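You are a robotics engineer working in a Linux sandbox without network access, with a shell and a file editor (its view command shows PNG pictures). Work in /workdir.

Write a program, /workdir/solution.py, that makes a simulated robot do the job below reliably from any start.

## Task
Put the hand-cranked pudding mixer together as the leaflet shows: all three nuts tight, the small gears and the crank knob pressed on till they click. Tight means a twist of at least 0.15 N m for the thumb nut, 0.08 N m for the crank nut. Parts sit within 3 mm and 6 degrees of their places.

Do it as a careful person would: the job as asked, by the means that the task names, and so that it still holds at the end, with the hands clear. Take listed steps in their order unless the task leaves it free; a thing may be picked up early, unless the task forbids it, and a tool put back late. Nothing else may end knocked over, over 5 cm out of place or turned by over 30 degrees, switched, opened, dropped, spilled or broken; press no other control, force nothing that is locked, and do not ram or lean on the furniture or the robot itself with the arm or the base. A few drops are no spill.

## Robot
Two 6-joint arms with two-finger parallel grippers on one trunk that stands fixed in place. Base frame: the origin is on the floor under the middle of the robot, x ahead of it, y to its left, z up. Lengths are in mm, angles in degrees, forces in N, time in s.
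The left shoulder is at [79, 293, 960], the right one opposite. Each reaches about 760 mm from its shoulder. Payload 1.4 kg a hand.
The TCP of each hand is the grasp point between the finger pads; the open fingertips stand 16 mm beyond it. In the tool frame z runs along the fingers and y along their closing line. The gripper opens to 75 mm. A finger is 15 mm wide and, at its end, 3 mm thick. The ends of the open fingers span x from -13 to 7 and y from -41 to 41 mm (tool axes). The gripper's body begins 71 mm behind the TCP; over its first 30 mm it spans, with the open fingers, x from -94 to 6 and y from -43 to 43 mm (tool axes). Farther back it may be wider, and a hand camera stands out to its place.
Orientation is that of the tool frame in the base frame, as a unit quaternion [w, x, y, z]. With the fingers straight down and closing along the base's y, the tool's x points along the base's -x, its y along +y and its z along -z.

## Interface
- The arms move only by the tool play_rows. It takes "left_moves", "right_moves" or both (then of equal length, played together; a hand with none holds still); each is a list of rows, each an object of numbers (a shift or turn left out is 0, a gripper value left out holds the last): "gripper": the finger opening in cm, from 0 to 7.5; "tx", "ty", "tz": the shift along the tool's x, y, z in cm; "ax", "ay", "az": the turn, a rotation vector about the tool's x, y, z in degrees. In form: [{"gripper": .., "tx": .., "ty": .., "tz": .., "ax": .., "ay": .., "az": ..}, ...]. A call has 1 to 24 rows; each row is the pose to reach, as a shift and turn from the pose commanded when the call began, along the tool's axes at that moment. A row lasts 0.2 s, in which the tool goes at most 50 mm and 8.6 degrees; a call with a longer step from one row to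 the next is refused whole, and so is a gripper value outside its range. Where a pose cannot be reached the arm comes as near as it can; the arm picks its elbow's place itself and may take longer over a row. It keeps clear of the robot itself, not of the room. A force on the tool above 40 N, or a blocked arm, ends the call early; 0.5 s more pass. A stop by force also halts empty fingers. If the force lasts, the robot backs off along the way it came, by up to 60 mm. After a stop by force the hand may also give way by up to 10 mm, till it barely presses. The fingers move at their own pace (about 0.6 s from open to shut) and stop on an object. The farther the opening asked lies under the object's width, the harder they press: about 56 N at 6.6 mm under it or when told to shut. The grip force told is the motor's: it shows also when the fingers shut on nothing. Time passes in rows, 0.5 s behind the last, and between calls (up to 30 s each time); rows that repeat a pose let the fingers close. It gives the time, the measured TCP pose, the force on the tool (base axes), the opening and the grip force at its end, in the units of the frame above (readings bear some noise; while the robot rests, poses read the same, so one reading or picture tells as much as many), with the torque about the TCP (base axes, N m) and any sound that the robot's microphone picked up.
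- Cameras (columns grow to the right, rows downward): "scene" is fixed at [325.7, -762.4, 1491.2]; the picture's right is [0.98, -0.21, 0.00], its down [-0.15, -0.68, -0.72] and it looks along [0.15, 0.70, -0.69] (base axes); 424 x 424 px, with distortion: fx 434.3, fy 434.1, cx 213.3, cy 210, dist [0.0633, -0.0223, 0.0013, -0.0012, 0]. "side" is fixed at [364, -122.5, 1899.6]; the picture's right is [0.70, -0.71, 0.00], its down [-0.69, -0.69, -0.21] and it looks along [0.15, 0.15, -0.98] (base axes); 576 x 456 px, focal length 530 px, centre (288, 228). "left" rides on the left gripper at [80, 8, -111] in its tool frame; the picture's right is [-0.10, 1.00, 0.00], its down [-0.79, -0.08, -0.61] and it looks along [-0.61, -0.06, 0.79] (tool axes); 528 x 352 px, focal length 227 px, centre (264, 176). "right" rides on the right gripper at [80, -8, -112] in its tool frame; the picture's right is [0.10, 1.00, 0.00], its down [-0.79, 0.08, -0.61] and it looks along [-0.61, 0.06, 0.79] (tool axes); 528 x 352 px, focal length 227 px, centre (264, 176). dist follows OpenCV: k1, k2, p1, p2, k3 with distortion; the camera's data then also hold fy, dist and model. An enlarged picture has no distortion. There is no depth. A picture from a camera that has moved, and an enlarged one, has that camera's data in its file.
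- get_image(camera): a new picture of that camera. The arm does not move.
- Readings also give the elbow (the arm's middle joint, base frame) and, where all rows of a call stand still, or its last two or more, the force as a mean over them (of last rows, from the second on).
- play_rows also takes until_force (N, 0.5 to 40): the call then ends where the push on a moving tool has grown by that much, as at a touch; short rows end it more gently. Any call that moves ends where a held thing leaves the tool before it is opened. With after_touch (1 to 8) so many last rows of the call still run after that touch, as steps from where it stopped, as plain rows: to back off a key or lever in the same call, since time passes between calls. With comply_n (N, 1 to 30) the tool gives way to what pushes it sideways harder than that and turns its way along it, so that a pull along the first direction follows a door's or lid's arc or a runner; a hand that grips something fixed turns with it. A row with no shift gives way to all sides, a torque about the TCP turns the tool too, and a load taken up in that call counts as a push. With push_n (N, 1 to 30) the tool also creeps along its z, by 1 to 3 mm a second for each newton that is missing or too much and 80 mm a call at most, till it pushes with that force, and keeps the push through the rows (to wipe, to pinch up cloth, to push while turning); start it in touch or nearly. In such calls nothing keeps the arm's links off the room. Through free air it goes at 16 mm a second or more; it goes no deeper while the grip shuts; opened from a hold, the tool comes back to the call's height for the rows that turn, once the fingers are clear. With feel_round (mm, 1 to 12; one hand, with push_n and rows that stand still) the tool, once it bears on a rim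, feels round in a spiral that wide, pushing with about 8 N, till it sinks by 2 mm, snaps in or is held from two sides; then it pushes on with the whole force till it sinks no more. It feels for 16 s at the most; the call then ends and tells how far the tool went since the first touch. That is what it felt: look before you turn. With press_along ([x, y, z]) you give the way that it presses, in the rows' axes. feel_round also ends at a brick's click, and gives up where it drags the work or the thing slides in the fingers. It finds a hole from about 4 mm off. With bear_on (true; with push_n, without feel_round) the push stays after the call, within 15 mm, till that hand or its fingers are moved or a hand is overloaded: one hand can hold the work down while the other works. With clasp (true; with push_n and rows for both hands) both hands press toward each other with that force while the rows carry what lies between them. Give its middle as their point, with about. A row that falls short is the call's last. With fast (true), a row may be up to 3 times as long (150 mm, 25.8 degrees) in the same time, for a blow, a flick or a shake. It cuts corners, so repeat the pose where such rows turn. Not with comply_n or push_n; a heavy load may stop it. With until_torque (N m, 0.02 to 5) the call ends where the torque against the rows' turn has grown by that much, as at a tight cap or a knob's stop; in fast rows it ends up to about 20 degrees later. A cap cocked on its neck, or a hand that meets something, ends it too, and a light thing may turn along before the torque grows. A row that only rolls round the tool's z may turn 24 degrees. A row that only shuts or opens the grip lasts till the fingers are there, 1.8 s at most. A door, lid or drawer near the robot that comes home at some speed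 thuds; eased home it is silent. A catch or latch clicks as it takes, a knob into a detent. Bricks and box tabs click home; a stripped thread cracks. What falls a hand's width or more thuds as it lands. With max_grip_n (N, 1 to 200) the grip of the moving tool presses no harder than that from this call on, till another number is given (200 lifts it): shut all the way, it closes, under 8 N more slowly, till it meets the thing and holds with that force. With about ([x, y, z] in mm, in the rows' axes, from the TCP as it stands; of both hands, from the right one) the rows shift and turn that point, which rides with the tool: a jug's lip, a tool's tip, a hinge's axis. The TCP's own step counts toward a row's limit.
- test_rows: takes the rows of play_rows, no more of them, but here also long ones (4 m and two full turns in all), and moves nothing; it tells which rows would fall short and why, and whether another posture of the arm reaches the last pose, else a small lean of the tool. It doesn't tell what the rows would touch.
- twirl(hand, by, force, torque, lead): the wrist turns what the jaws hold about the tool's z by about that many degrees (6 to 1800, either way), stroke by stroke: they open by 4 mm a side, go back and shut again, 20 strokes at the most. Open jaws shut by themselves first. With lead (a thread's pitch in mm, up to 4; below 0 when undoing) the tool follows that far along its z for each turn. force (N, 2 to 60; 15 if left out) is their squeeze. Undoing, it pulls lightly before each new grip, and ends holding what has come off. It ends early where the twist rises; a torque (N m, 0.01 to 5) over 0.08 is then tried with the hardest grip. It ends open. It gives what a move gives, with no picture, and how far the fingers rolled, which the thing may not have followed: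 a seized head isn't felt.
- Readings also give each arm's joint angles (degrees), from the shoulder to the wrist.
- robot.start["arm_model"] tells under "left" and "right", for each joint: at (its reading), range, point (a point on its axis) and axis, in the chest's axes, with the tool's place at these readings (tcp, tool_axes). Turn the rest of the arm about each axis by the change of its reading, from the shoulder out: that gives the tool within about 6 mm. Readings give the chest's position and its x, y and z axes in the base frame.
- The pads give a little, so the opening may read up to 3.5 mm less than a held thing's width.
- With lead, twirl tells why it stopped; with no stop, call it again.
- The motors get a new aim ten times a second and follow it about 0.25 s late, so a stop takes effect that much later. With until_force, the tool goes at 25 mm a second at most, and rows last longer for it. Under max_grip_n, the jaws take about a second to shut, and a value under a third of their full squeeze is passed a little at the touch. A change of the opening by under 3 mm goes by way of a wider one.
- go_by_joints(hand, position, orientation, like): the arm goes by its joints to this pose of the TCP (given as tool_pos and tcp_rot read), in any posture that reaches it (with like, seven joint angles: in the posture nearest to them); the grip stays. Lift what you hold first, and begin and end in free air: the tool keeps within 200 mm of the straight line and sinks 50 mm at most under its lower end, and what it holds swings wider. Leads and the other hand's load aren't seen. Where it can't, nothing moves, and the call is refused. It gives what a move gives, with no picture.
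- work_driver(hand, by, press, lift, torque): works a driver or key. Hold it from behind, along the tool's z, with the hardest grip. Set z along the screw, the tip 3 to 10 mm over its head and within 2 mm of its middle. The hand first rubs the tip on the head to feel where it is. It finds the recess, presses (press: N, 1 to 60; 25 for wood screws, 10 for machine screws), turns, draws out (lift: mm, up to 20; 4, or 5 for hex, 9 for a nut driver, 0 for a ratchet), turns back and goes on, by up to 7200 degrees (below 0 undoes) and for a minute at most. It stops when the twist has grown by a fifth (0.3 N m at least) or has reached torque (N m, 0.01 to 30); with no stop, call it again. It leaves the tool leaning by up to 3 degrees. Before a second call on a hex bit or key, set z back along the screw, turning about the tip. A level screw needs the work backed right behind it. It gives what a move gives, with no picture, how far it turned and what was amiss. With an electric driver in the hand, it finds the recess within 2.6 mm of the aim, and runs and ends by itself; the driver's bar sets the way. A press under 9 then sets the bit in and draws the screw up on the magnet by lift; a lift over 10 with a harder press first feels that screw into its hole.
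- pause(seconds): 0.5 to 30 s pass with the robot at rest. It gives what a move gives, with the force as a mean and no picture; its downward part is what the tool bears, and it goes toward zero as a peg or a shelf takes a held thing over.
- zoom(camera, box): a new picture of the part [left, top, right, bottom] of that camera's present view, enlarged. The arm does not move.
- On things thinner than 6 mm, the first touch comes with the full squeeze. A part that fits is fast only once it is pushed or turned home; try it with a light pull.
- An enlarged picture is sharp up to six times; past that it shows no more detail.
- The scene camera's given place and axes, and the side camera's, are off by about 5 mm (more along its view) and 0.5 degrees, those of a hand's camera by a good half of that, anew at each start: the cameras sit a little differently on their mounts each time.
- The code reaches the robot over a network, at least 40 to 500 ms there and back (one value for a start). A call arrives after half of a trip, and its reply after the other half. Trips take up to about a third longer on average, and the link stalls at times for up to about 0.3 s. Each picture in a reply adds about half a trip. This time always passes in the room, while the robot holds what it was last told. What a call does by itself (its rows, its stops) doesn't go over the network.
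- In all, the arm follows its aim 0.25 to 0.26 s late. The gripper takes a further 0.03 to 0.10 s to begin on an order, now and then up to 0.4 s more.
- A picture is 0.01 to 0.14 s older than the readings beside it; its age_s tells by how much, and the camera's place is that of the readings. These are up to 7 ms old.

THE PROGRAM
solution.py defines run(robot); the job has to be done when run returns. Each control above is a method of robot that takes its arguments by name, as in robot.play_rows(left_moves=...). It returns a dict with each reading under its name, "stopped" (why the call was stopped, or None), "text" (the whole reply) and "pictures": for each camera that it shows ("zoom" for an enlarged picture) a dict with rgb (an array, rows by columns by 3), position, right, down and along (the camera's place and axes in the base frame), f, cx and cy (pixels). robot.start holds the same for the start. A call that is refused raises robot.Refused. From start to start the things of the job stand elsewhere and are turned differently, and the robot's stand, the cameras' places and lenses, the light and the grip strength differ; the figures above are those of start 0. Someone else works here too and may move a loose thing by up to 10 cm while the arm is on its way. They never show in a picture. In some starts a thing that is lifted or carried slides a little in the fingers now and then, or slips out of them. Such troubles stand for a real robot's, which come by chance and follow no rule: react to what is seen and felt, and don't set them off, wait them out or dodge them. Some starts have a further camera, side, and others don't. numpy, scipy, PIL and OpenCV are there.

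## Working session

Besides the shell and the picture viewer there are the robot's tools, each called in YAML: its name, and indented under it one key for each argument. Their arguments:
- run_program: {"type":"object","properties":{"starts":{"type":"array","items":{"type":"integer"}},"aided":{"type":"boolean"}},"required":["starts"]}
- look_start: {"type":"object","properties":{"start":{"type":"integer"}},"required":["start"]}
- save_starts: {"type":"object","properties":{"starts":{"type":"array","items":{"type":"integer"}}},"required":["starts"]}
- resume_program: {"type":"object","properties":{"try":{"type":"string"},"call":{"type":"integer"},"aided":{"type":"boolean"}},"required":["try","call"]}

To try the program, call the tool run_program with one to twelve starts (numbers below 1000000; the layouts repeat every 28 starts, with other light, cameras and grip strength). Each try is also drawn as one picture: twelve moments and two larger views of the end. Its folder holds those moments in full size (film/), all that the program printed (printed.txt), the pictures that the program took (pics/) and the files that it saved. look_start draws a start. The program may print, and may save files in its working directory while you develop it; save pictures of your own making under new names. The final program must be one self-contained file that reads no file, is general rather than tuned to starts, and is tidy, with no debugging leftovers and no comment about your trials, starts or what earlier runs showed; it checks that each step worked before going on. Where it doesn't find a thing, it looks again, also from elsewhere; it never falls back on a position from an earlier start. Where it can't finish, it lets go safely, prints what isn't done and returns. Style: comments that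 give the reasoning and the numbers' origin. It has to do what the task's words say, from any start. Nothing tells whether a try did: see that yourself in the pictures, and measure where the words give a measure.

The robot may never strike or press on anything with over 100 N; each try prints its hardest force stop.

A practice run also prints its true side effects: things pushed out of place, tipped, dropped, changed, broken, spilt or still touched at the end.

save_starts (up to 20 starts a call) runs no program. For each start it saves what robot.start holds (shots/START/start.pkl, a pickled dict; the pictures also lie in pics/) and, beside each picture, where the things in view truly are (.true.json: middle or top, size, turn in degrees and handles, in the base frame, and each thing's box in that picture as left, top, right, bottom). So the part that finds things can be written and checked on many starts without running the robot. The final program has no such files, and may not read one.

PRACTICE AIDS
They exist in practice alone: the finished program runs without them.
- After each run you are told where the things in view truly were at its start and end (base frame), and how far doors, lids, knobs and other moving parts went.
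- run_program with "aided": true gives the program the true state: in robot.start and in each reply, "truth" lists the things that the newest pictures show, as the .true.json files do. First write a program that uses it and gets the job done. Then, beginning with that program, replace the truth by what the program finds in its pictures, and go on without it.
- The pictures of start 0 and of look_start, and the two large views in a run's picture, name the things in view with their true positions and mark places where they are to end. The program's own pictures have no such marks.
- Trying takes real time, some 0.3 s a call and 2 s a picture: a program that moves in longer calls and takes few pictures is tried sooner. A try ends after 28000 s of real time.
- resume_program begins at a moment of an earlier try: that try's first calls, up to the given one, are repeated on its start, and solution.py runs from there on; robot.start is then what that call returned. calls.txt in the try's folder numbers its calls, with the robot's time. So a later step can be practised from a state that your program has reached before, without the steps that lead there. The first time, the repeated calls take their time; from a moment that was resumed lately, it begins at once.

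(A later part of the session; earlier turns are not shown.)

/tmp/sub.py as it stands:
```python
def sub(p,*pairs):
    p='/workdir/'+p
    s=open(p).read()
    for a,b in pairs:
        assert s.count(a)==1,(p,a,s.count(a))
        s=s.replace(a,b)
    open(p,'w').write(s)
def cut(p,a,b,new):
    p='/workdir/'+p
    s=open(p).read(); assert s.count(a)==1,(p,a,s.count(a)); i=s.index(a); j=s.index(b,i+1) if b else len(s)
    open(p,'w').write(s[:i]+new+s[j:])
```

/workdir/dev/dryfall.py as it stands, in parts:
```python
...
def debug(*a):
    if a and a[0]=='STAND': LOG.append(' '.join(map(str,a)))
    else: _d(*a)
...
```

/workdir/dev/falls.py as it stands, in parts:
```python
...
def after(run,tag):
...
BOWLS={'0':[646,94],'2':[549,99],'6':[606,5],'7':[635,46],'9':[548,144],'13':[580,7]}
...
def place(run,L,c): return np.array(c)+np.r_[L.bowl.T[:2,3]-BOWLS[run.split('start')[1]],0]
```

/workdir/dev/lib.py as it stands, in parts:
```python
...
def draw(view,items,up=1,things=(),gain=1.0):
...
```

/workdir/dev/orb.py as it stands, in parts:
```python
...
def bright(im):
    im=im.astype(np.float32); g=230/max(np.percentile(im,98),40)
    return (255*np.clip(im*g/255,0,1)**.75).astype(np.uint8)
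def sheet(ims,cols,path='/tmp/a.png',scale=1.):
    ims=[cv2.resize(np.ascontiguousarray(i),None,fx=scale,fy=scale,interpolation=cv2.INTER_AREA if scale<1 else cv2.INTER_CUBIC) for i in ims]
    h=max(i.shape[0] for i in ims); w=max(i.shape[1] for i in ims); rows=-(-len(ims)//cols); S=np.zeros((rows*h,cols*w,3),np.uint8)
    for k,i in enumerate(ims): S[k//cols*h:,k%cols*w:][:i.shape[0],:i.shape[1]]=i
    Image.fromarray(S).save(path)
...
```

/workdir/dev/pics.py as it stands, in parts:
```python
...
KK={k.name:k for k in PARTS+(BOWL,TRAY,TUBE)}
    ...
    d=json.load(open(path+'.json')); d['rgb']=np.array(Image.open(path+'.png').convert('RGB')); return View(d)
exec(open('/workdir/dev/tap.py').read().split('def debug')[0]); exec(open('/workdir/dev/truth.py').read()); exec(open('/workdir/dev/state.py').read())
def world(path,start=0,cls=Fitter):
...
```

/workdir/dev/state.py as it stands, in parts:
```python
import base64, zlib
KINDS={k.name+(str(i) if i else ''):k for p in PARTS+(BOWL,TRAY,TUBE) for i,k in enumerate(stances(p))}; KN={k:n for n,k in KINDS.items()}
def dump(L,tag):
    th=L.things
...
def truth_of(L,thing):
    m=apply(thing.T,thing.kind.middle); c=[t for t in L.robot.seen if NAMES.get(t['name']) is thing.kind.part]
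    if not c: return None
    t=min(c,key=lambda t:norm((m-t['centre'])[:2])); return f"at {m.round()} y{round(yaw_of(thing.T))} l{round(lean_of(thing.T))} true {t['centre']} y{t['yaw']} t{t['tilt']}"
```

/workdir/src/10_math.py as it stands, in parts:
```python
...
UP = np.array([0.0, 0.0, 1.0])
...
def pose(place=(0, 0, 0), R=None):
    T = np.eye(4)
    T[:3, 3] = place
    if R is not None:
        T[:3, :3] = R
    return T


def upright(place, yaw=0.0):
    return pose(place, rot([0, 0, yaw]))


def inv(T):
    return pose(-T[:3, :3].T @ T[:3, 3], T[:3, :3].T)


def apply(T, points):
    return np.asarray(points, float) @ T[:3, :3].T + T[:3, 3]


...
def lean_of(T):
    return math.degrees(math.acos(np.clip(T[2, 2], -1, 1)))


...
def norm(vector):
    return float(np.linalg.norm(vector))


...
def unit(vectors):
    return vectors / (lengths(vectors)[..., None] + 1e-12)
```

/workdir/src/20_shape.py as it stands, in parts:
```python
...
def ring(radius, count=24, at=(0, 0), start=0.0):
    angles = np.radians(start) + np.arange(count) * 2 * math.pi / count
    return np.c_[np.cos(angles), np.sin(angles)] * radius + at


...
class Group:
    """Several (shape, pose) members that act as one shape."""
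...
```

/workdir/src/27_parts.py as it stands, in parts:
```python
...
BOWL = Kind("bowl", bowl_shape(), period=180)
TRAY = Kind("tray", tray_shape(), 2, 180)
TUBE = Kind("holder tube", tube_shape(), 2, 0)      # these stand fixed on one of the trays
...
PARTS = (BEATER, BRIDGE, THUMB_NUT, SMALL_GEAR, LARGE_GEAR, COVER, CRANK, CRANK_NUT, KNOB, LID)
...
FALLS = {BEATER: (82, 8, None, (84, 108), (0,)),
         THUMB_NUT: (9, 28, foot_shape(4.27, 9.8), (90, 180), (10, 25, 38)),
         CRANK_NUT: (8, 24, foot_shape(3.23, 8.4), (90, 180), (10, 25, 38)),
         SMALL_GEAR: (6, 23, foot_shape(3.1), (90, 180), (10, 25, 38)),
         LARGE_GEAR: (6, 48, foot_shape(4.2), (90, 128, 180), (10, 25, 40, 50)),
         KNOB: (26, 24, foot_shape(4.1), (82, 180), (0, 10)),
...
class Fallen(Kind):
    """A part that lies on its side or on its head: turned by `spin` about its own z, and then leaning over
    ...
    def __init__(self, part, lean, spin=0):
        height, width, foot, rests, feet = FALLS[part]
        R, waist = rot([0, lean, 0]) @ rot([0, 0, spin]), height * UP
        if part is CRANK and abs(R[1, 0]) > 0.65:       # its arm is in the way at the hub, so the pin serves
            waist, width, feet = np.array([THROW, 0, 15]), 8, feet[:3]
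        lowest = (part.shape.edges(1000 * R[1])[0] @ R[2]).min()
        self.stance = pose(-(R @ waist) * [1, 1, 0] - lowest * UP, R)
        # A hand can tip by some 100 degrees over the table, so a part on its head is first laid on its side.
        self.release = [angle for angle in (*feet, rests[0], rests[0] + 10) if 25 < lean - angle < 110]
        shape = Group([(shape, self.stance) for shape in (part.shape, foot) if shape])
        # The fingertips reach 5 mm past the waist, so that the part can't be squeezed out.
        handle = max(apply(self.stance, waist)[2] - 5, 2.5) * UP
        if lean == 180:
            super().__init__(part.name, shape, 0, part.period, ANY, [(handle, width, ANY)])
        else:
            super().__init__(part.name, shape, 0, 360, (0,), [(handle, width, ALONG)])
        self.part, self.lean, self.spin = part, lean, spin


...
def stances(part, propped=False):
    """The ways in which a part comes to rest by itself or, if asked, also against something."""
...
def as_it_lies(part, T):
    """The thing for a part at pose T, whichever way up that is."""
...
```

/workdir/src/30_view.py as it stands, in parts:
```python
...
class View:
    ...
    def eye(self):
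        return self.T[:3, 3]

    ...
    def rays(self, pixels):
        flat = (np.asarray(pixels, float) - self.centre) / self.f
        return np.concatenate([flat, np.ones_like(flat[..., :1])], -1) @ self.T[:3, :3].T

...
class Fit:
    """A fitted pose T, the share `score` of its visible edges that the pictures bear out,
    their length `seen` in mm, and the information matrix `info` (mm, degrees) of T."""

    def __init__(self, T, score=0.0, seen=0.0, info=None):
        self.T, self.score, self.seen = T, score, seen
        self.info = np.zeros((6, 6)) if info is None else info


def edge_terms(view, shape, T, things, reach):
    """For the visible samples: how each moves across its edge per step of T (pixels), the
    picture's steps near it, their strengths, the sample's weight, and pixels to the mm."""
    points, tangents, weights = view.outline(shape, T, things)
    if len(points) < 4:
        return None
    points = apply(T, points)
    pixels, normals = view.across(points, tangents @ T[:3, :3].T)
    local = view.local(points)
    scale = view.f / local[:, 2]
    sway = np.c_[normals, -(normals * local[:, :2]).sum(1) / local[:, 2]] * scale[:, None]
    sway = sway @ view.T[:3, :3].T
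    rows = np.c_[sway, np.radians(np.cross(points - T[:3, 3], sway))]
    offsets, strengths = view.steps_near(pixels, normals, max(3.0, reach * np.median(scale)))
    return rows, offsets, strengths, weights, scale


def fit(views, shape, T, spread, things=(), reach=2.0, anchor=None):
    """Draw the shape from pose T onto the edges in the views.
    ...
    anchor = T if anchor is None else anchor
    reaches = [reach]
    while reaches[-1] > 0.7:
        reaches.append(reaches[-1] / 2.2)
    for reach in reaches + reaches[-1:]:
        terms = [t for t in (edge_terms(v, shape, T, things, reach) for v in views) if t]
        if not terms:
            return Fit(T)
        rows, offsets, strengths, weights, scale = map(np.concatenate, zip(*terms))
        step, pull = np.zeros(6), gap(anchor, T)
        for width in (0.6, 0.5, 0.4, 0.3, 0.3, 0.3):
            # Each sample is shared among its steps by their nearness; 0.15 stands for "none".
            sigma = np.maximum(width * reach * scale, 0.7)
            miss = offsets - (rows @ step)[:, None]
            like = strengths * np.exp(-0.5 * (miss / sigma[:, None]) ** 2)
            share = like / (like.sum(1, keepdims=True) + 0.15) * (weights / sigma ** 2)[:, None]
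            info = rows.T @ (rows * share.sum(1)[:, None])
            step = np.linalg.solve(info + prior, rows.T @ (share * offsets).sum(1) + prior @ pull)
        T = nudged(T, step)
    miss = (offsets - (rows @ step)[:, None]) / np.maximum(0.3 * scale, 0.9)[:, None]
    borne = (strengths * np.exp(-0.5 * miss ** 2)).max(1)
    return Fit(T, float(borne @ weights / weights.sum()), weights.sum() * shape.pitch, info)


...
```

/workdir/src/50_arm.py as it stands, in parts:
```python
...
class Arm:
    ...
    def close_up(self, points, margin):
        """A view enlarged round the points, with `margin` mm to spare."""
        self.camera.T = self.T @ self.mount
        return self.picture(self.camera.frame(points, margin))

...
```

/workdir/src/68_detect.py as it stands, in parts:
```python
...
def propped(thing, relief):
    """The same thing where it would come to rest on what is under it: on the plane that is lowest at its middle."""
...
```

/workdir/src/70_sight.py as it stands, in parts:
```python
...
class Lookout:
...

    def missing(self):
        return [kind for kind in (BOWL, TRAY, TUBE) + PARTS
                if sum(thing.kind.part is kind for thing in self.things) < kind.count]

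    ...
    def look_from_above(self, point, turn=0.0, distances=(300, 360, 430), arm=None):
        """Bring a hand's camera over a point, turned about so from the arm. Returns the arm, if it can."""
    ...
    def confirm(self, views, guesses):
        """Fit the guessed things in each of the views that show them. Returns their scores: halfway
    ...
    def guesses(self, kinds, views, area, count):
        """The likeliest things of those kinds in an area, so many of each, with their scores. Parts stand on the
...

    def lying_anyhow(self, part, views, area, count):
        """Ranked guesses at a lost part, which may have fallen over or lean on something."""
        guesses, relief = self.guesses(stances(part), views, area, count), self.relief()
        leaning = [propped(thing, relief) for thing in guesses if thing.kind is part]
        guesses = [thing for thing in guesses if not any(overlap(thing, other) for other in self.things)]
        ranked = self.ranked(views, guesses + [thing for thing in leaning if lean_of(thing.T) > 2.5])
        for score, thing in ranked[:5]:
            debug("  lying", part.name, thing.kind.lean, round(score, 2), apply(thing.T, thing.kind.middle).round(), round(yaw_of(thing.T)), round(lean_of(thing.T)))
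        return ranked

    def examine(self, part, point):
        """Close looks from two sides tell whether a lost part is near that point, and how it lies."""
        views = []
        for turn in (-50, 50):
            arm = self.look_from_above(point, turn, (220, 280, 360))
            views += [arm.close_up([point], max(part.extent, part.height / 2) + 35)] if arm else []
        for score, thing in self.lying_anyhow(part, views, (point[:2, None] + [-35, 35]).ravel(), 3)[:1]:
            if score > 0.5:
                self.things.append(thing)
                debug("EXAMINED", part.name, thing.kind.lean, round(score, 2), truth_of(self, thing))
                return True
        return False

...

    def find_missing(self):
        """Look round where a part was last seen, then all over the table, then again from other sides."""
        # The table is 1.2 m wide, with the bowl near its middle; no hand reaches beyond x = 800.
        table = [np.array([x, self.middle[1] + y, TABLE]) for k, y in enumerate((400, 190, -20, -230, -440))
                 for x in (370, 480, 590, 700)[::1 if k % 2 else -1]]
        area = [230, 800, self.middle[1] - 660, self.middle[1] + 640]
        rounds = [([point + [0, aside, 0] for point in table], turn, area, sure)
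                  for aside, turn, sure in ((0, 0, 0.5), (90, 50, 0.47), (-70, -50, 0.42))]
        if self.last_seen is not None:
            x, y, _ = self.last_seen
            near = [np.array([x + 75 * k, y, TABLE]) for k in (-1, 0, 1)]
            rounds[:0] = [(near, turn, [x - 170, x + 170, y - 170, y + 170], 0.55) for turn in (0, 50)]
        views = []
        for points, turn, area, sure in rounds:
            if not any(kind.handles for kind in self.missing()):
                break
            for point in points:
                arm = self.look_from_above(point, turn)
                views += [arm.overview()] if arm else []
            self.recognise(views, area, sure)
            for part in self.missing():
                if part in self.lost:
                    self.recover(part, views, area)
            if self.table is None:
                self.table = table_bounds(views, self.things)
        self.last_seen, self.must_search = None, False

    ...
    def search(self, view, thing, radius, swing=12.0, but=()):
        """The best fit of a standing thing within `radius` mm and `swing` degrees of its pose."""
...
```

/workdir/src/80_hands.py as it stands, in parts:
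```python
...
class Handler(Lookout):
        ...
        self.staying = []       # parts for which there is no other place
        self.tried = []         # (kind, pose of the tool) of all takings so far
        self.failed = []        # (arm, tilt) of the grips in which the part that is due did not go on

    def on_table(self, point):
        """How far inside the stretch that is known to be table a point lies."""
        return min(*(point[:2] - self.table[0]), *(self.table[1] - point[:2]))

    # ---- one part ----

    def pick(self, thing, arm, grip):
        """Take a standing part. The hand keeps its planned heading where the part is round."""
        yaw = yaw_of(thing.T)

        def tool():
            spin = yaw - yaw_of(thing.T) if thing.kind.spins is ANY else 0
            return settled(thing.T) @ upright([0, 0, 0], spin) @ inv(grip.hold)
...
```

```bash
cd /workdir && python3 - <<'EOF'
exec(open('/tmp/sub.py').read())
sub('dev/state.py',
("""KINDS={k.name+(str(i) if i else ''):k for p in PARTS+(BOWL,TRAY,TUBE) for i,k in enumerate(stances(p))}; KN={k:n for n,k in KINDS.items()}
""","""class _KINDS(dict):
    def __missing__(s,n): return Fallen(s[n[0]],*n[1:]) if isinstance(n,tuple) else stances(s[n[:-1]])[int(n[-1])]
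class _KN(dict):
    def __missing__(s,k): return (k.name,k.lean,k.spin) if k.lean else k.name
KINDS=_KINDS({p.name:p for p in PARTS+(BOWL,TRAY,TUBE)}); KN=_KN()
"""))
EOF
cat >> dev/falls.py <<'EOF'
def dataset():
    out=[]
    for s in BOWLS:
        run=f'041_start{s}'; txt=open(f'/workdir/runs/{run}/debug.txt').read()
        for m in re.finditer(r'^DROP ([a-z ]+) from.*\n== STATE (drop\d)',txt,re.M):
            rest=txt[m.end():]; t=re.search(r'^TRUE (.*)|^RESULT.* ALL (.*)',rest,re.M); t=t.group(1) or t.group(2)
            c=[(json.loads(a),int(b)) for a,b in re.findall(r'(\[[^\]]*\]) y\S+ t(\d+)',t)]
            out.append((run,m.group(2),KK[m.group(1)],c))
    return out
def case(run,tag,part,c):
    L,over,close=after(run,tag); L.lost={part}
    c=[(place(run,L,p),t) for p,t in c]
    c=max(c,key=lambda p:min([norm((p[0]-apply(t.T,t.kind.middle))[:2]) for t in L.things if t.kind.part is part]+[999]))
    return L,over,close,c[0],c[1]
EOF
cat > /tmp/t1.py <<'EOF'
exec(open('/workdir/dev/falls.py').read())
k0=int(sys.argv[1])
for run,tag,part,c in dataset()[k0::2]:
    L,over,close,p,tilt=case(run,tag,part,c)
    if p[2]<600: continue
    x,y,_=L.last_seen; area=[x-170,x+170,y-170,y+170]; vs=over[:3]
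    if norm((p-L.last_seen)[:2])>150: area=[230,800,-660,640]; vs=over
    t0=time.time()
    g=[(s,t) for s,t in L.guesses(stances(part),vs,area,8) if L.on_table(apply(t.T,t.kind.middle))>-5]; t1=time.time()
    conf=L.confirm(vs,[t for _,t in g])
    def rank(items):
        pts=[];
        for s,t in sorted(items,key=lambda p:-p[0]):
            q=apply(t.T,t.kind.middle)
            if all(norm(q-o)>30 for o,_ in pts): pts.append((q,s))
        r=[i for i,(q,s) in enumerate(pts) if norm((q-p)[:2])<max(22,part.height/2)]
        f=[s for i,(q,s) in enumerate(pts) if i not in r]
        return f'{r[0] if r else -1:2d} {pts[r[0]][1] if r else 0:.2f}/{f[0] if f else 0:.2f}'
    print(run[4:],tag,f'{part.name:11s} t{tilt:3d} d{norm((p-L.last_seen)[:2]):4.0f} n{len(vs)}','chart0',rank([(s,t) for s,t in g if t.kind is part]),'| chartall',rank(g),'| conf',rank([(c,t) for c,(s,t) in zip(conf,g)]),'| sum',rank([(c+s,t) for c,(s,t) in zip(conf,g)]),f'{t1-t0:.1f} {time.time()-t1:.1f}',flush=True)
EOF
(OMP_NUM_THREADS=1 timeout 500 python3 /tmp/t1.py 0 > /tmp/o0.txt 2>&1 & OMP_NUM_THREADS=1 timeout 500 python3 /tmp/t1.py 1 > /tmp/o1.txt 2>&1; wait); cat /tmp/o0.txt /tmp/o1.txt | sort -k3,4
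```

```text
start0 drop0 beater      t 85 d  54 n3 chart0  0 0.18/0.11 | chartall  0 0.32/0.11 | conf  0 0.46/0.09 | sum  0 0.77/0.20 1.7 6.4
start13 drop4 beater      t 84 d  37 n3 chart0  0 0.23/0.17 | chartall  0 0.38/0.21 | conf  0 0.66/0.13 | sum  0 1.04/0.33 1.2 3.7
start2 drop3 beater      t 85 d 118 n3 chart0  0 0.22/0.00 | chartall  0 0.24/0.00 | conf  0 0.36/0.00 | sum  0 0.55/0.00 2.0 2.2
start6 drop1 beater      t 84 d  39 n3 chart0  0 0.14/0.12 | chartall  0 0.24/0.18 | conf  0 0.48/0.15 | sum  0 0.72/0.35 1.6 4.7
start7 drop3 beater      t  0 d   1 n3 chart0  0 0.43/0.00 | chartall  0 0.43/0.00 | conf  0 0.75/0.00 | sum  0 1.18/0.00 1.4 2.5
start9 drop1 beater      t  0 d   3 n3 chart0  0 0.36/0.00 | chartall  0 0.36/0.00 | conf  0 0.65/0.00 | sum  0 1.00/0.00 1.6 3.3
start7 drop5 beater      t109 d  80 n3 chart0  0 0.22/0.00 | chartall  0 0.46/0.00 | conf  0 0.60/0.00 | sum  0 1.07/0.00 1.3 4.4
start13 drop5 cover       t  0 d   3 n3 chart0  0 0.50/0.00 | chartall  0 0.50/0.00 | conf  0 0.71/0.00 | sum  0 1.20/0.00 0.5 1.0
start2 drop5 cover       t  9 d   9 n3 chart0  0 0.32/0.15 | chartall  0 0.32/0.15 | conf  0 0.50/0.30 | sum  0 0.82/0.45 0.6 0.9
start6 drop2 cover       t  0 d   1 n3 chart0  0 0.49/0.00 | chartall  0 0.49/0.00 | conf  0 0.66/0.00 | sum  0 1.15/0.00 0.6 1.0
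start7 drop4 cover       t  0 d   2 n3 chart0  0 0.38/0.19 | chartall  0 0.38/0.19 | conf  0 0.78/0.24 | sum  0 1.17/0.43 0.5 0.9
start9 drop4 cover       t  4 d   8 n3 chart0  0 0.41/0.14 | chartall  0 0.41/0.14 | conf  0 0.56/0.31 | sum  0 0.97/0.46 0.5 1.0
start0 drop5 crank arm   t111 d  34 n3 chart0  3 0.19/0.22 | chartall  0 0.36/0.32 | conf  0 0.64/0.42 | sum  0 0.99/0.66 4.4 4.3
start2 drop0 crank arm   t 20 d  13 n3 chart0  0 0.24/0.23 | chartall  2 0.27/0.33 | conf  0 0.49/0.35 | sum  0 0.74/0.58 4.1 6.6
start0 drop2 crank knob  t  0 d   2 n3 chart0  0 0.65/0.47 | chartall  0 0.65/0.47 | conf  0 0.69/0.48 | sum  0 1.34/0.95 1.9 1.3
start2 drop1 crank knob  t144 d 117 n3 chart0  0 0.55/0.39 | chartall  0 0.55/0.39 | conf  1 0.37/0.39 | sum  0 0.85/0.65 1.8 1.0
start6 drop0 crank knob  t  0 d 129 n3 chart0  0 0.52/0.31 | chartall  0 0.52/0.31 | conf  0 0.70/0.35 | sum  0 1.22/0.62 1.7 0.5
start7 drop0 crank knob  t 81 d  25 n3 chart0  0 0.43/0.34 | chartall  1 0.43/0.43 | conf  0 0.67/0.38 | sum  0 1.04/0.77 1.7 1.0
start7 drop1 crank knob  t 81 d  32 n3 chart0  0 0.76/0.31 | chartall  0 0.76/0.31 | conf  0 0.72/0.37 | sum  0 1.20/0.56 1.6 1.4
start9 drop5 crank knob  t 81 d  30 n3 chart0  0 0.54/0.45 | chartall  0 0.54/0.45 | conf  0 0.63/0.48 | sum  0 1.00/0.79 1.5 1.3
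start0 drop3 crank nut   t  0 d  12 n3 chart0  0 0.77/0.39 | chartall  0 0.77/0.47 | conf  0 0.76/0.41 | sum  0 1.53/0.68 1.4 1.8
start2 drop2 crank nut   t180 d 128 n3 chart0  0 0.50/0.47 | chartall  1 0.51/0.52 | conf  1 0.59/0.64 | sum  0 1.10/0.95 1.4 1.0
start9 drop0 crank nut   t  0 d  19 n3 chart0  0 0.71/0.51 | chartall  0 0.71/0.59 | conf  0 0.72/0.46 | sum  0 1.43/0.80 1.2 2.1
start13 drop1 large gear  t123 d  77 n3 chart0  0 0.39/0.26 | chartall  0 0.39/0.27 | conf  0 0.48/0.27 | sum  0 0.68/0.46 1.9 3.8
start6 drop3 large gear  t 16 d  30 n3 chart0  0 0.47/0.28 | chartall  0 0.50/0.30 | conf  0 0.31/0.22 | sum  0 0.79/0.39 2.3 3.9
start13 drop0 small gear  t  0 d   5 n3 chart0  0 0.56/0.36 | chartall  0 0.56/0.36 | conf  0 0.68/0.26 | sum  0 1.24/0.51 1.3 1.6
start6 drop5 small gear  t180 d  33 n3 chart0  0 0.38/0.27 | chartall  0 0.42/0.28 | conf  0 0.66/0.49 | sum  0 1.08/0.76 1.5 1.6
start7 drop2 small gear  t  0 d  92 n3 chart0  0 0.40/0.22 | chartall  0 0.40/0.24 | conf  0 0.62/0.45 | sum  0 1.02/0.60 1.6 2.0
start9 drop2 small gear  t 90 d  12 n3 chart0  1 0.42/0.47 | chartall  1 0.44/0.47 | conf  0 0.52/0.39 | sum  0 0.75/0.63 1.4 2.1
start0 drop4 splash lid  t  0 d   2 n3 chart0  0 0.40/0.17 | chartall  0 0.40/0.17 | conf  0 0.69/0.24 | sum  0 1.09/0.41 1.4 1.7
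start13 drop3 splash lid  t  0 d   3 n3 chart0  0 0.62/0.29 | chartall  0 0.62/0.29 | conf  0 0.75/0.22 | sum  0 1.37/0.50 1.2 1.5
start0 drop1 thumb nut   t 90 d 184 n14 chart0  0 0.40/0.38 | chartall  3 0.40/0.43 | conf  1 0.27/0.33 | sum  2 0.65/0.75 9.9 2.6
start13 drop2 thumb nut   t180 d  63 n3 chart0  0 0.62/0.30 | chartall  0 0.67/0.38 | conf  0 0.70/0.62 | sum  0 1.37/0.84 1.4 1.4
start9 drop3 thumb nut   t  0 d  11 n3 chart0  0 0.67/0.55 | chartall  0 0.67/0.59 | conf  0 0.78/0.43 | sum  0 1.44/0.88 1.5 1.8
```

```bash
cd /workdir && cat > /tmp/e2.py <<'EOF'
exec(open('/tmp/sub.py').read())
cut('src/70_sight.py','    def lying_anyhow(self','    def find_missing(self','''    def lying_anyhow(self, kinds, views, area, count):
        """Guesses at a lost part in each of those stances, and leaning on what is under it; best first."""
        guesses, relief = self.guesses(kinds, views, area, count), self.relief()
        guesses = [(score, thing) for score, thing in guesses if self.on_table(apply(thing.T, thing.kind.middle)) > -5]
        leaning = [(score, propped(thing, relief)) for score, thing in guesses if not thing.kind.lean]
        guesses += [(score, thing) for score, thing in leaning if lean_of(thing.T) > 2.5]
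        scores = self.confirm(views, [thing for _, thing in guesses])
        order = np.argsort([-first - second for (first, _), second in zip(guesses, scores)])
        return [guesses[k][1] for k in order]

    def refit(self, views, thing):
        """Fit a guessed part freely, however its teeth may be turned."""
        part, T = thing.kind.part, thing.T @ thing.kind.stance
        shape, blockers = Group([(thing.shape, inv(thing.kind.stance))]), self.blockers(views[0], T[:3, 3])
        spins = np.arange(5) * part.period / 5 if 0 < part.period < 180 else [0]
        best = max((fit(views, shape, T @ upright([0, 0, 0], spin), [4, 4, 4, 5, 5, 5], blockers, 3) for spin in spins),
                   key=lambda found: found.score)
        # The views disagree by a millimetre or two, so each has the last word on its own score.
        best.score = np.mean([fit([view], shape, best.T, [1, 1, 1, 1, 1, 1], blockers).score for view in views])
        return best

    def identify(self, part, views, point):
        guesses = self.lying_anyhow(stances(part, True), views, (point[:2, None] + [-35, 35]).ravel(), 2)
        return max((self.refit(views, thing) for thing in guesses[:6]), key=lambda found: found.score, default=Fit(None))

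    def examine(self, part, point, turns=(-50, 50)):
        """Close looks from two sides tell whether a lost part is near that point, and how it lies."""
        views = []
        for turn in turns:
            arm = self.look_from_above(point, turn, (220, 280, 360))
            views += [arm.close_up([point], max(part.extent, part.height / 2) + 35)] if arm else []
        best = self.identify(part, views, point)
        if best.score > 0.5:
            self.things.append(as_it_lies(part, best.T))
            debug("EXAMINED", part.name, round(lean_of(best.T)), round(best.score, 2), truth_of(self, self.things[-1]))
        return best.score > 0.5

    def recover(self, part, views, area, examined):
        """Examine the three likeliest places of a lost part; a place gets a second chance from other sides."""
        points = []
        for thing in self.lying_anyhow(stances(part), views, area, 8):
            point = apply(thing.T, thing.kind.middle)
            times = sum(kind is part and norm(point - other) < 25 for kind, other in examined)
            if times < 2 and len(points) < 3 and all(norm(point - other) > 30 for other in points):
                points.append(point)
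                examined.append((part, point))
                if self.examine(part, point, (0, -100, 100) if times else (-50, 50)):
                    return

''')
sub('src/70_sight.py',
("        views = []\n        for points, turn, area, sure in rounds:","        views, examined = [], []\n        for points, turn, area, sure in rounds:"),
("self.recover(part, views, area)","self.recover(part, views, area, examined)"),
("""    def missing(self):""","""    def on_table(self, point):
        \"\"\"How far inside the stretch that is known to be table a point lies.\"\"\"
        return min(*(point[:2] - self.table[0]), *(self.table[1] - point[:2]))

    def missing(self):"""))
cut('src/80_hands.py','    def on_table(self','    # ---- one part','')
EOF
python3 /tmp/e2.py && cat > /tmp/t2.py <<'EOF'
exec(open('/workdir/dev/falls.py').read())
k0=int(sys.argv[1])
def tri(vs):
    A=np.zeros((3,3)); b=np.zeros(3)
    for v in vs:
        d=unit(v.rays(v.size/2)); M=np.eye(3)-np.outer(d,d); A+=M; b+=M@v.eye
    p=np.linalg.solve(A+1e-9*np.eye(3),b); return p,max(norm(np.cross(unit(v.rays(v.size/2)),p-v.eye)) for v in vs)
for run,tag,part,c in dataset()[k0::2]:
    L,over,close,p,tilt=case(run,tag,part,c)
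    k=0; n=0
    while k+1<len(close) and n<6:
        vs=close[k:k+2]; q,e=tri(vs)
        if e>12 or abs(q[2]-730)>45 or norm(vs[0].eye-vs[1].eye)<40: k+=1; continue
        k+=2; n+=1; pos=norm((q-p)[:2])<max(35,part.height/2); t0=time.time()
        f=L.identify(part,vs,q)
        m=apply(f.T,part.middle+part.height/2*UP) if f.T is not None else q*0
        print(run[4:],tag,f'{part.name:11s}','POS' if pos else 'neg',f'score {f.score:.2f}',f't{tilt} lean {lean_of(f.T) if f.T is not None else -1:.0f}',(m-p).round() if pos else m.round(),f'{time.time()-t0:.1f}s',flush=True)
        if pos and f.score>0.5: break
EOF
(OMP_NUM_THREADS=1 timeout 500 python3 /tmp/t2.py 0 > /tmp/o0.txt 2>&1 & OMP_NUM_THREADS=1 timeout 500 python3 /tmp/t2.py 1 > /tmp/o1.txt 2>&1; wait); cat /tmp/o0.txt /tmp/o1.txt | sort -k3,5
```

```text
start0 drop0 beater      POS score 0.58 t85 lean 3 [-26.  -5.  31.] 4.7s
start13 drop4 beater      POS score 0.67 t84 lean 0 [ 29. -13.  29.] 4.1s
start2 drop3 beater      POS score 0.26 t85 lean 1 [-15.   3.  28.] 4.3s
start2 drop3 beater      POS score 0.28 t85 lean 7 [-19.  -0.  30.] 5.0s
start6 drop1 beater      POS score 0.54 t84 lean 1 [  0. -30.  30.] 4.7s
start7 drop3 beater      POS score 0.73 t0 lean 0 [-0.  1.  1.] 4.1s
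start7 drop5 beater      POS score 0.63 t109 lean 3 [-30.  -1.  33.] 4.2s
start9 drop1 beater      POS score 0.70 t0 lean 1 [ 1. -0.  2.] 4.1s
start13 drop5 cover       POS score 0.75 t0 lean 0 [ 3. -1.  1.] 0.4s
start2 drop5 cover       POS score 0.79 t9 lean 8 [ 3. -2.  1.] 0.7s
start6 drop2 cover       POS score 0.77 t0 lean 1 [ 1. -0. -0.] 0.4s
start7 drop4 cover       POS score 0.84 t0 lean 1 [ 3. -0. -1.] 0.6s
start9 drop4 cover       POS score 0.81 t4 lean 4 [ 0. -0.  1.] 0.7s
start0 drop5 crank arm   POS score 0.51 t111 lean 5 [ -9. -36.  -2.] 2.4s
start2 drop0 crank arm   POS score 0.75 t20 lean 22 [-2. -2.  2.] 2.5s
start0 drop2 crank knob  POS score 0.74 t0 lean 1 [-3. -1.  2.] 2.3s
start2 drop1 crank knob  POS score 0.56 t144 lean 6 [-0.  3.  0.] 2.0s
start6 drop0 crank knob  POS score 0.75 t0 lean 0 [ 2. -1. -1.] 2.0s
start7 drop0 crank knob  POS score 0.73 t81 lean 4 [-4. -6.  7.] 1.9s
start7 drop1 crank knob  POS score 0.75 t81 lean 20 [-7. -4.  1.] 2.0s
start9 drop5 crank knob  POS score 0.76 t81 lean 5 [ 6. -1. 10.] 2.0s
start2 drop1 crank knob  neg score 0.36 t144 lean 4 [362. 323. 749.] 2.3s
start0 drop3 crank nut   POS score 0.83 t0 lean 1 [-3. -0.  3.] 3.1s
start2 drop2 crank nut   neg score 0.00 t180 lean -1 [0. 0. 0.] 0.4s
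start2 drop2 crank nut   neg score 0.00 t180 lean -1 [0. 0. 0.] 0.6s
start2 drop2 crank nut   neg score 0.00 t180 lean -1 [0. 0. 0.] 0.7s
start2 drop2 crank nut   neg score 0.07 t180 lean 14 [250. 327. 722.] 0.9s
start2 drop2 crank nut   neg score 0.46 t180 lean 11 [333. 416. 734.] 2.6s
start2 drop2 crank nut   neg score 0.63 t180 lean 4 [347. 318. 741.] 2.7s
start9 drop0 crank nut   neg score 0.15 t0 lean 8 [579. 371. 728.] 2.9s
start9 drop0 crank nut   neg score 0.19 t0 lean 2 [633. 324. 726.] 2.1s
start9 drop0 crank nut   neg score 0.23 t0 lean 13 [515. 417. 737.] 2.7s
start9 drop0 crank nut   neg score 0.31 t0 lean 4 [386. 382. 739.] 2.9s
start9 drop0 crank nut   neg score 0.33 t0 lean 8 [579. 470. 728.] 2.4s
start9 drop0 crank nut   neg score 0.82 t0 lean 1 [485. 437. 742.] 2.6s
start13 drop1 large gear  POS score 0.60 t123 lean 5 [ 6.  4. -2.] 3.3s
start6 drop3 large gear  POS score 0.59 t16 lean 16 [-0. -0. -1.] 3.6s
start13 drop0 small gear  POS score 0.80 t0 lean 1 [ 1. -3. -2.] 3.2s
start6 drop5 small gear  POS score 0.81 t180 lean 0 [-1. -1.  3.] 3.7s
start7 drop2 small gear  POS score 0.70 t0 lean 1 [ 1.  1. -2.] 3.5s
start9 drop2 small gear  POS score 0.34 t90 lean 5 [ 4. -3. -4.] 3.1s
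start9 drop2 small gear  POS score 0.59 t90 lean 5 [ 3. -3. -1.] 3.0s
start13 drop2 thumb nut   POS score 0.73 t180 lean 0 [ 2. -3.  0.] 2.8s
start9 drop3 thumb nut   POS score 0.75 t0 lean 1 [ 2. -1.  3.] 2.9s
start0 drop1 thumb nut   neg score 0.00 t90 lean -1 [ 0. -0.  0.] 0.5s
start0 drop1 thumb nut   neg score 0.00 t90 lean -1 [0. 0. 0.] 0.5s
start0 drop1 thumb nut   neg score 0.00 t90 lean -1 [0. 0. 0.] 0.5s
start0 drop1 thumb nut   neg score 0.00 t90 lean -1 [0. 0. 0.] 0.5s
start0 drop1 thumb nut   neg score 0.00 t90 lean -1 [0. 0. 0.] 0.8s
start6 drop4 thumb nut   neg score 0.28 t90 lean 3 [ 353. -418.  719.] 1.8s
start6 drop4 thumb nut   neg score 0.30 t90 lean 3 [ 374. -396.  734.] 1.9s
start6 drop4 thumb nut   neg score 0.39 t90 lean 9 [ 403. -381.  726.] 2.8s
start6 drop4 thumb nut   neg score 0.42 t90 lean 8 [ 374. -302.  734.] 2.1s
start6 drop4 thumb nut   neg score 0.44 t90 lean 10 [ 403. -367.  728.] 2.7s
start6 drop4 thumb nut   neg score 0.46 t90 lean 6 [ 409. -336.  733.] 2.7s
```

```bash
cd /workdir && grep -n "stance" src/27_parts.py && python3 - <<'EOF'
exec(open('/tmp/sub.py').read())
sub('src/27_parts.py',
("        self.stance = pose(-(R @ waist)","        stance = pose(-(R @ waist)"),
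("Group([(shape, self.stance) for","Group([(shape, stance) for"),
("max(apply(self.stance, waist)","max(apply(stance, waist)"),
("        self.part, self.lean, self.spin = part, lean, spin","        self.part, self.lean, self.spin, self.stance = part, lean, spin, stance"))
EOF
(OMP_NUM_THREADS=1 timeout 500 python3 /tmp/t2.py 0 > /tmp/o0.txt 2>&1 & OMP_NUM_THREADS=1 timeout 500 python3 /tmp/t2.py 1 > /tmp/o1.txt 2>&1; wait); cat /tmp/o0.txt /tmp/o1.txt | sort -k3,5 | grep -v "score 0.[01]"
```

```text
215:        self.part, self.lean, self.stance = self, 0, np.eye(4)
258:        self.stance = pose(-(R @ waist) * [1, 1, 0] - lowest * UP, R)
261:        shape = Group([(shape, self.stance) for shape in (part.shape, foot) if shape])
263:        handle = max(apply(self.stance, waist)[2] - 5, 2.5) * UP
272:def stances(part, propped=False):
293:        kind = stances(part)[-1]
296:    return Thing(kind, T @ inv(kind.stance))
start0 drop0 beater      POS score 0.57 t85 lean 82 [ 2. -2. -0.] 3.6s
start13 drop4 beater      POS score 0.67 t84 lean 84 [ 2. -2. -1.] 3.2s
start2 drop3 beater      POS score 0.28 t85 lean 105 [ 6. -1. -4.] 3.2s
start2 drop3 beater      POS score 0.29 t85 lean 66 [ 4. -3.  7.] 3.7s
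start6 drop1 beater      POS score 0.54 t84 lean 83 [ 0. -1. -1.] 3.5s
start7 drop3 beater      POS score 0.73 t0 lean 0 [-0.  1.  1.] 3.1s
start7 drop5 beater      POS score 0.62 t109 lean 111 [-0.  0.  1.] 3.1s
start9 drop1 beater      POS score 0.70 t0 lean 1 [ 1. -0.  2.] 3.0s
start13 drop5 cover       POS score 0.75 t0 lean 0 [ 3. -1.  1.] 0.3s
start2 drop5 cover       POS score 0.79 t9 lean 8 [ 3. -2.  1.] 0.5s
start6 drop2 cover       POS score 0.77 t0 lean 1 [ 1. -0. -0.] 0.3s
start7 drop4 cover       POS score 0.84 t0 lean 1 [ 3. -0. -1.] 0.4s
start9 drop4 cover       POS score 0.81 t4 lean 4 [ 0. -0.  1.] 0.5s
start0 drop5 crank arm   POS score 0.51 t111 lean 113 [ 3. -0.  0.] 1.8s
start2 drop0 crank arm   POS score 0.75 t20 lean 22 [-2. -2.  2.] 1.9s
start0 drop2 crank knob  POS score 0.74 t0 lean 1 [-3. -1.  2.] 1.8s
start2 drop1 crank knob  POS score 0.56 t144 lean 145 [-0. -1.  1.] 1.5s
start6 drop0 crank knob  POS score 0.75 t0 lean 0 [ 2. -1. -1.] 1.6s
start7 drop0 crank knob  POS score 0.74 t81 lean 82 [-1.  1.  0.] 1.4s
start7 drop1 crank knob  POS score 0.75 t81 lean 80 [-0. -0.  2.] 1.5s
start9 drop5 crank knob  POS score 0.76 t81 lean 80 [-2. -0.  3.] 1.4s
start2 drop1 crank knob  neg score 0.37 t144 lean 78 [363. 316. 742.] 1.7s
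start0 drop3 crank nut   POS score 0.83 t0 lean 1 [-3. -0.  3.] 2.3s
start2 drop2 crank nut   neg score 0.47 t180 lean 111 [339. 387. 737.] 2.0s
start2 drop2 crank nut   neg score 0.62 t180 lean 88 [346. 318. 746.] 2.0s
start9 drop0 crank nut   neg score 0.23 t0 lean 73 [515. 416. 743.] 2.0s
start9 drop0 crank nut   neg score 0.32 t0 lean 142 [581. 461. 733.] 1.7s
start9 drop0 crank nut   neg score 0.35 t0 lean 96 [389. 384. 739.] 2.0s
start9 drop0 crank nut   neg score 0.82 t0 lean 1 [485. 437. 742.] 1.9s
start13 drop1 large gear  POS score 0.67 t123 lean 123 [-2.  1. -0.] 2.4s
start6 drop3 large gear  POS score 0.59 t16 lean 16 [-0. -0. -1.] 2.7s
start13 drop0 small gear  POS score 0.80 t0 lean 1 [ 1. -3. -2.] 2.2s
start6 drop5 small gear  POS score 0.81 t180 lean 177 [-1. -1.  2.] 2.7s
start7 drop2 small gear  POS score 0.70 t0 lean 1 [ 1.  1. -2.] 2.4s
start9 drop2 small gear  POS score 0.40 t90 lean 91 [ 3. -1.  0.] 2.2s
start9 drop2 small gear  POS score 0.59 t90 lean 91 [ 2. -1.  4.] 2.1s
start13 drop2 thumb nut   POS score 0.73 t180 lean 180 [ 2. -3.  0.] 2.0s
start9 drop3 thumb nut   POS score 0.75 t0 lean 1 [ 2. -1.  3.] 2.1s
start6 drop4 thumb nut   neg score 0.28 t90 lean 93 [ 354. -418.  726.] 1.3s
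start6 drop4 thumb nut   neg score 0.31 t90 lean 114 [ 377. -396.  741.] 1.4s
start6 drop4 thumb nut   neg score 0.37 t90 lean 84 [ 399. -376.  737.] 2.1s
start6 drop4 thumb nut   neg score 0.42 t90 lean 68 [ 374. -302.  741.] 1.6s
start6 drop4 thumb nut   neg score 0.45 t90 lean 99 [ 404. -367.  735.] 2.0s
start6 drop4 thumb nut   neg score 0.54 t90 lean 99 [ 403. -350.  740.] 2.0s
```

```bash
cd /workdir && cat > /tmp/t3.py <<'EOF'
exec(open('/tmp/t2.py').read().split('for run,tag')[0].replace('int(sys.argv[1])','0'))
ims=[]
for run,tag,part,c in dataset():
    if (run[4:],tag) not in (('start2','drop3'),('start2','drop2'),('start6','drop4'),('start9','drop2')): continue
    L,over,close,p,tilt=case(run,tag,part,c)
    k=0; n=0
    while k+1<len(close) and n<6:
        vs=close[k:k+2]; q,e=tri(vs)
        if e>12 or abs(q[2]-730)>45 or norm(vs[0].eye-vs[1].eye)<40: k+=1; continue
        k+=2; n+=1; pos=norm((q-p)[:2])<max(35,part.height/2)
        f=L.identify(part,vs,q)
        if pos or f.score>.5:
            print(run,tag,pos,round(f.score,2),q.round())
            for v in vs:
                w=copy.copy(v); w.rgb=bright(v.rgb); ims.append(draw(w,[(part.shape,f.T)],1))
sheet(ims,4,scale=.8)
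EOF
OMP_NUM_THREADS=1 timeout 300 python3 /tmp/t3.py
```

```text
041_start2 drop2 False 0.62 [385. 302. 731.]
041_start2 drop3 True 0.29 [ 478. -305.  724.]
041_start2 drop3 True 0.28 [ 481. -296.  724.]
041_start6 drop4 False 0.54 [ 403. -357.  731.]
041_start9 drop2 True 0.4 [ 526. -202.  724.]
041_start9 drop2 True 0.59 [ 526. -202.  723.]
```

View /tmp/a.png

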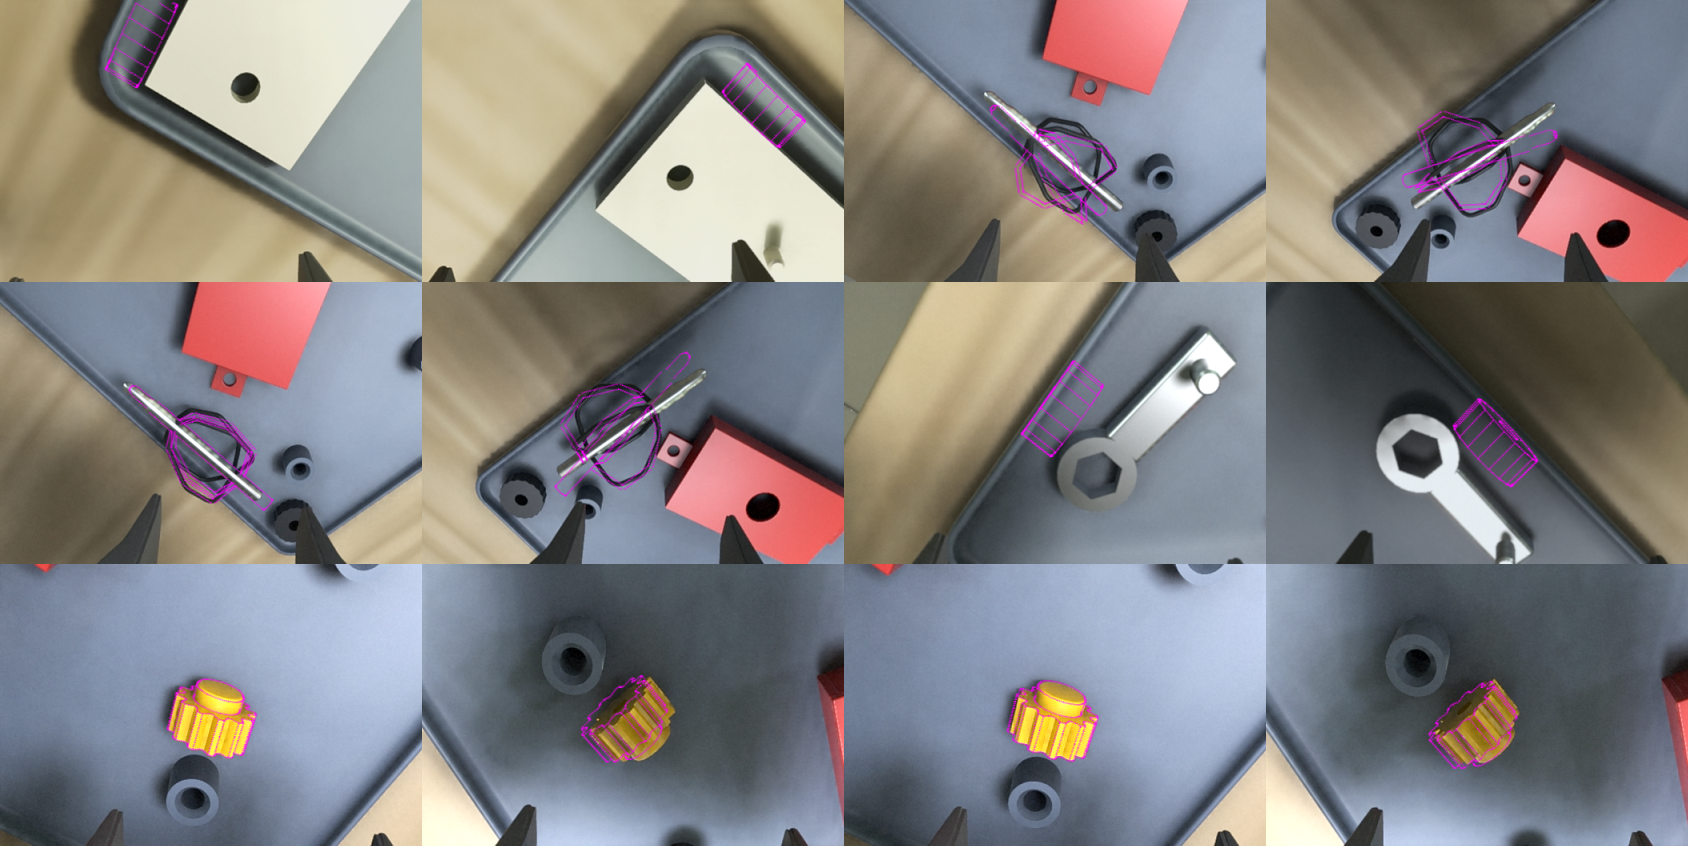

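```bash
cd /workdir && cat > /tmp/e3.py <<'EOF'
exec(open('/tmp/sub.py').read())
sub('src/30_view.py',
('''    """A fitted pose T, the share `score` of its visible edges that the pictures bear out,
    their length `seen` in mm, and the information matrix `info` (mm, degrees) of T."""

    def __init__(self, T, score=0.0, seen=0.0, info=None):
        self.T, self.score, self.seen = T, score, seen
''','''    """A fitted pose T, the share `score` of its visible edges that the pictures bear out, that share among the
    edges of the `weakest` direction, their length `seen` in mm, and the information matrix `info` of T."""

    def __init__(self, T, score=0.0, weakest=0.0, seen=0.0, info=None):
        self.T, self.score, self.weakest, self.seen = T, score, weakest, seen
'''),
("""picture's steps near it, their strengths, the sample's weight, and pixels to the mm.""","""picture's steps near it, their strengths, the sample's weight and normal, and pixels to the mm."""),
("    return rows, offsets, strengths, weights, scale","    return rows, offsets, strengths, weights, normals, scale"),
("        rows, offsets, strengths, weights, scale = map","        rows, offsets, strengths, weights, normals, scale = map"),
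("""    return Fit(T, float(borne @ weights / weights.sum()), weights.sum() * shape.pitch, info)""",
"""    dealt = weights[:, None] * (normals @ ring(1, 16).T) ** 8
    return Fit(T, float(borne @ weights / weights.sum()), float((borne @ dealt / (dealt.sum(0) + 1e-9)).min()),
               weights.sum() * shape.pitch, info)"""))
sub('src/70_sight.py',
("for score, thing in guesses if not thing.kind.lean]","for score, thing in guesses if thing.kind.lean in (0, *FALLS.get(thing.kind.part, [()] * 4)[3])]"),
("""        best.score = np.mean([fit([view], shape, best.T, [1, 1, 1, 1, 1, 1], blockers).score for view in views])
""","""        fits = [fit([view], shape, best.T, [2, 2, 2, 1, 1, 1], blockers, 3.5) for view in views]
        best.score, best.weakest = np.mean([(found.score, found.weakest) for found in fits], 0)
"""),
("key=lambda found: found.score, default=Fit(None))","key=lambda found: found.score + found.weakest, default=Fit(None))"))
EOF
python3 /tmp/e3.py; sed -i "s/f'score {f.score:.2f}'/f'score {f.score:.2f} w {f.weakest:.2f}'/" /tmp/t2.py
(OMP_NUM_THREADS=1 timeout 500 python3 /tmp/t2.py 0 > /tmp/o0.txt 2>&1 & OMP_NUM_THREADS=1 timeout 500 python3 /tmp/t2.py 1 > /tmp/o1.txt 2>&1; wait); cat /tmp/o0.txt /tmp/o1.txt | sort -k3,5 | grep -v "score 0.[01]"
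```

```text
start0 drop0 beater      POS score 0.75 w 0.68 t85 lean 82 [ 2. -2. -0.] 4.5s
start13 drop4 beater      POS score 0.67 w 0.64 t84 lean 84 [ 2. -2. -1.] 4.1s
start2 drop3 beater      POS score 0.29 w 0.19 t85 lean 105 [ 6. -1. -4.] 4.1s
start2 drop3 beater      POS score 0.30 w 0.20 t85 lean 105 [ 7.  2. -8.] 4.8s
start6 drop1 beater      POS score 0.54 w 0.44 t84 lean 83 [ 0. -1. -1.] 4.4s
start7 drop3 beater      POS score 0.73 w 0.62 t0 lean 0 [-0.  1.  1.] 3.8s
start7 drop5 beater      POS score 0.62 w 0.56 t109 lean 111 [-0.  0.  1.] 3.9s
start9 drop1 beater      POS score 0.70 w 0.62 t0 lean 1 [ 1. -0.  2.] 4.6s
start13 drop5 cover       POS score 0.75 w 0.68 t0 lean 0 [ 3. -1.  1.] 0.4s
start2 drop5 cover       POS score 0.79 w 0.73 t9 lean 10 [ 2. -3.  1.] 0.6s
start6 drop2 cover       POS score 0.77 w 0.68 t0 lean 1 [ 1. -0. -0.] 0.4s
start7 drop4 cover       POS score 0.85 w 0.75 t0 lean 1 [ 3. -0. -1.] 0.5s
start9 drop4 cover       POS score 0.81 w 0.73 t4 lean 4 [ 0. -0.  1.] 0.6s
start0 drop5 crank arm   POS score 0.51 w 0.41 t111 lean 113 [ 3. -0.  0.] 2.6s
start2 drop0 crank arm   POS score 0.75 w 0.72 t20 lean 22 [-2. -2.  2.] 2.9s
start0 drop2 crank knob  POS score 0.74 w 0.67 t0 lean 1 [-3. -1.  2.] 1.9s
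start2 drop1 crank knob  POS score 0.56 w 0.45 t144 lean 145 [-0. -1.  1.] 1.6s
start6 drop0 crank knob  POS score 0.75 w 0.55 t0 lean 0 [ 2. -1. -1.] 1.9s
start7 drop0 crank knob  POS score 0.74 w 0.55 t81 lean 82 [-1.  1.  0.] 1.9s
start7 drop1 crank knob  POS score 0.75 w 0.56 t81 lean 81 [-0. -0.  2.] 1.7s
start9 drop5 crank knob  POS score 0.76 w 0.62 t81 lean 80 [-2. -0.  3.] 1.8s
start2 drop1 crank knob  neg score 0.26 w 0.18 t144 lean 78 [363. 316. 742.] 2.0s
start0 drop3 crank nut   POS score 0.83 w 0.76 t0 lean 1 [-3. -0.  3.] 2.8s
start2 drop2 crank nut   neg score 0.68 w 0.00 t180 lean 111 [339. 387. 737.] 2.2s
start2 drop2 crank nut   neg score 0.77 w 0.00 t180 lean 83 [346. 323. 749.] 2.3s
start9 drop0 crank nut   neg score 0.23 w 0.00 t0 lean 73 [515. 416. 743.] 2.4s
start9 drop0 crank nut   neg score 0.26 w 0.05 t0 lean 89 [632. 323. 733.] 2.0s
start9 drop0 crank nut   neg score 0.33 w 0.00 t0 lean 142 [581. 461. 733.] 2.2s
start9 drop0 crank nut   neg score 0.82 w 0.70 t0 lean 1 [485. 437. 742.] 2.4s
start9 drop0 crank nut   neg score 0.84 w 0.00 t0 lean 81 [381. 400. 712.] 2.7s
start13 drop1 large gear  POS score 0.67 w 0.62 t123 lean 123 [-2.  1. -0.] 3.4s
start6 drop3 large gear  POS score 0.59 w 0.57 t16 lean 16 [-0. -0. -1.] 3.3s
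start13 drop0 small gear  POS score 0.80 w 0.75 t0 lean 1 [ 1. -3. -2.] 2.7s
start6 drop5 small gear  POS score 0.81 w 0.75 t180 lean 180 [-1. -1.  3.] 3.1s
start7 drop2 small gear  POS score 0.70 w 0.68 t0 lean 1 [ 1.  1. -2.] 3.4s
start9 drop2 small gear  POS score 0.59 w 0.47 t90 lean 91 [ 3. -1.  0.] 2.7s
start13 drop2 thumb nut   POS score 0.73 w 0.60 t180 lean 180 [ 2. -3.  0.] 2.4s
start9 drop3 thumb nut   POS score 0.75 w 0.65 t0 lean 1 [ 2. -1.  3.] 2.6s
start6 drop4 thumb nut   neg score 0.35 w 0.00 t90 lean 63 [ 380. -414.  724.] 1.6s
start6 drop4 thumb nut   neg score 0.42 w 0.00 t90 lean 63 [ 377. -378.  731.] 1.7s
start6 drop4 thumb nut   neg score 0.42 w 0.00 t90 lean 68 [ 374. -302.  741.] 1.9s
start6 drop4 thumb nut   neg score 0.43 w 0.00 t90 lean 105 [ 389. -374.  729.] 2.6s
start6 drop4 thumb nut   neg score 0.44 w 0.01 t90 lean 99 [ 404. -367.  735.] 2.5s
start6 drop4 thumb nut   neg score 0.46 w 0.00 t90 lean 77 [ 387. -335.  743.] 2.6s
```

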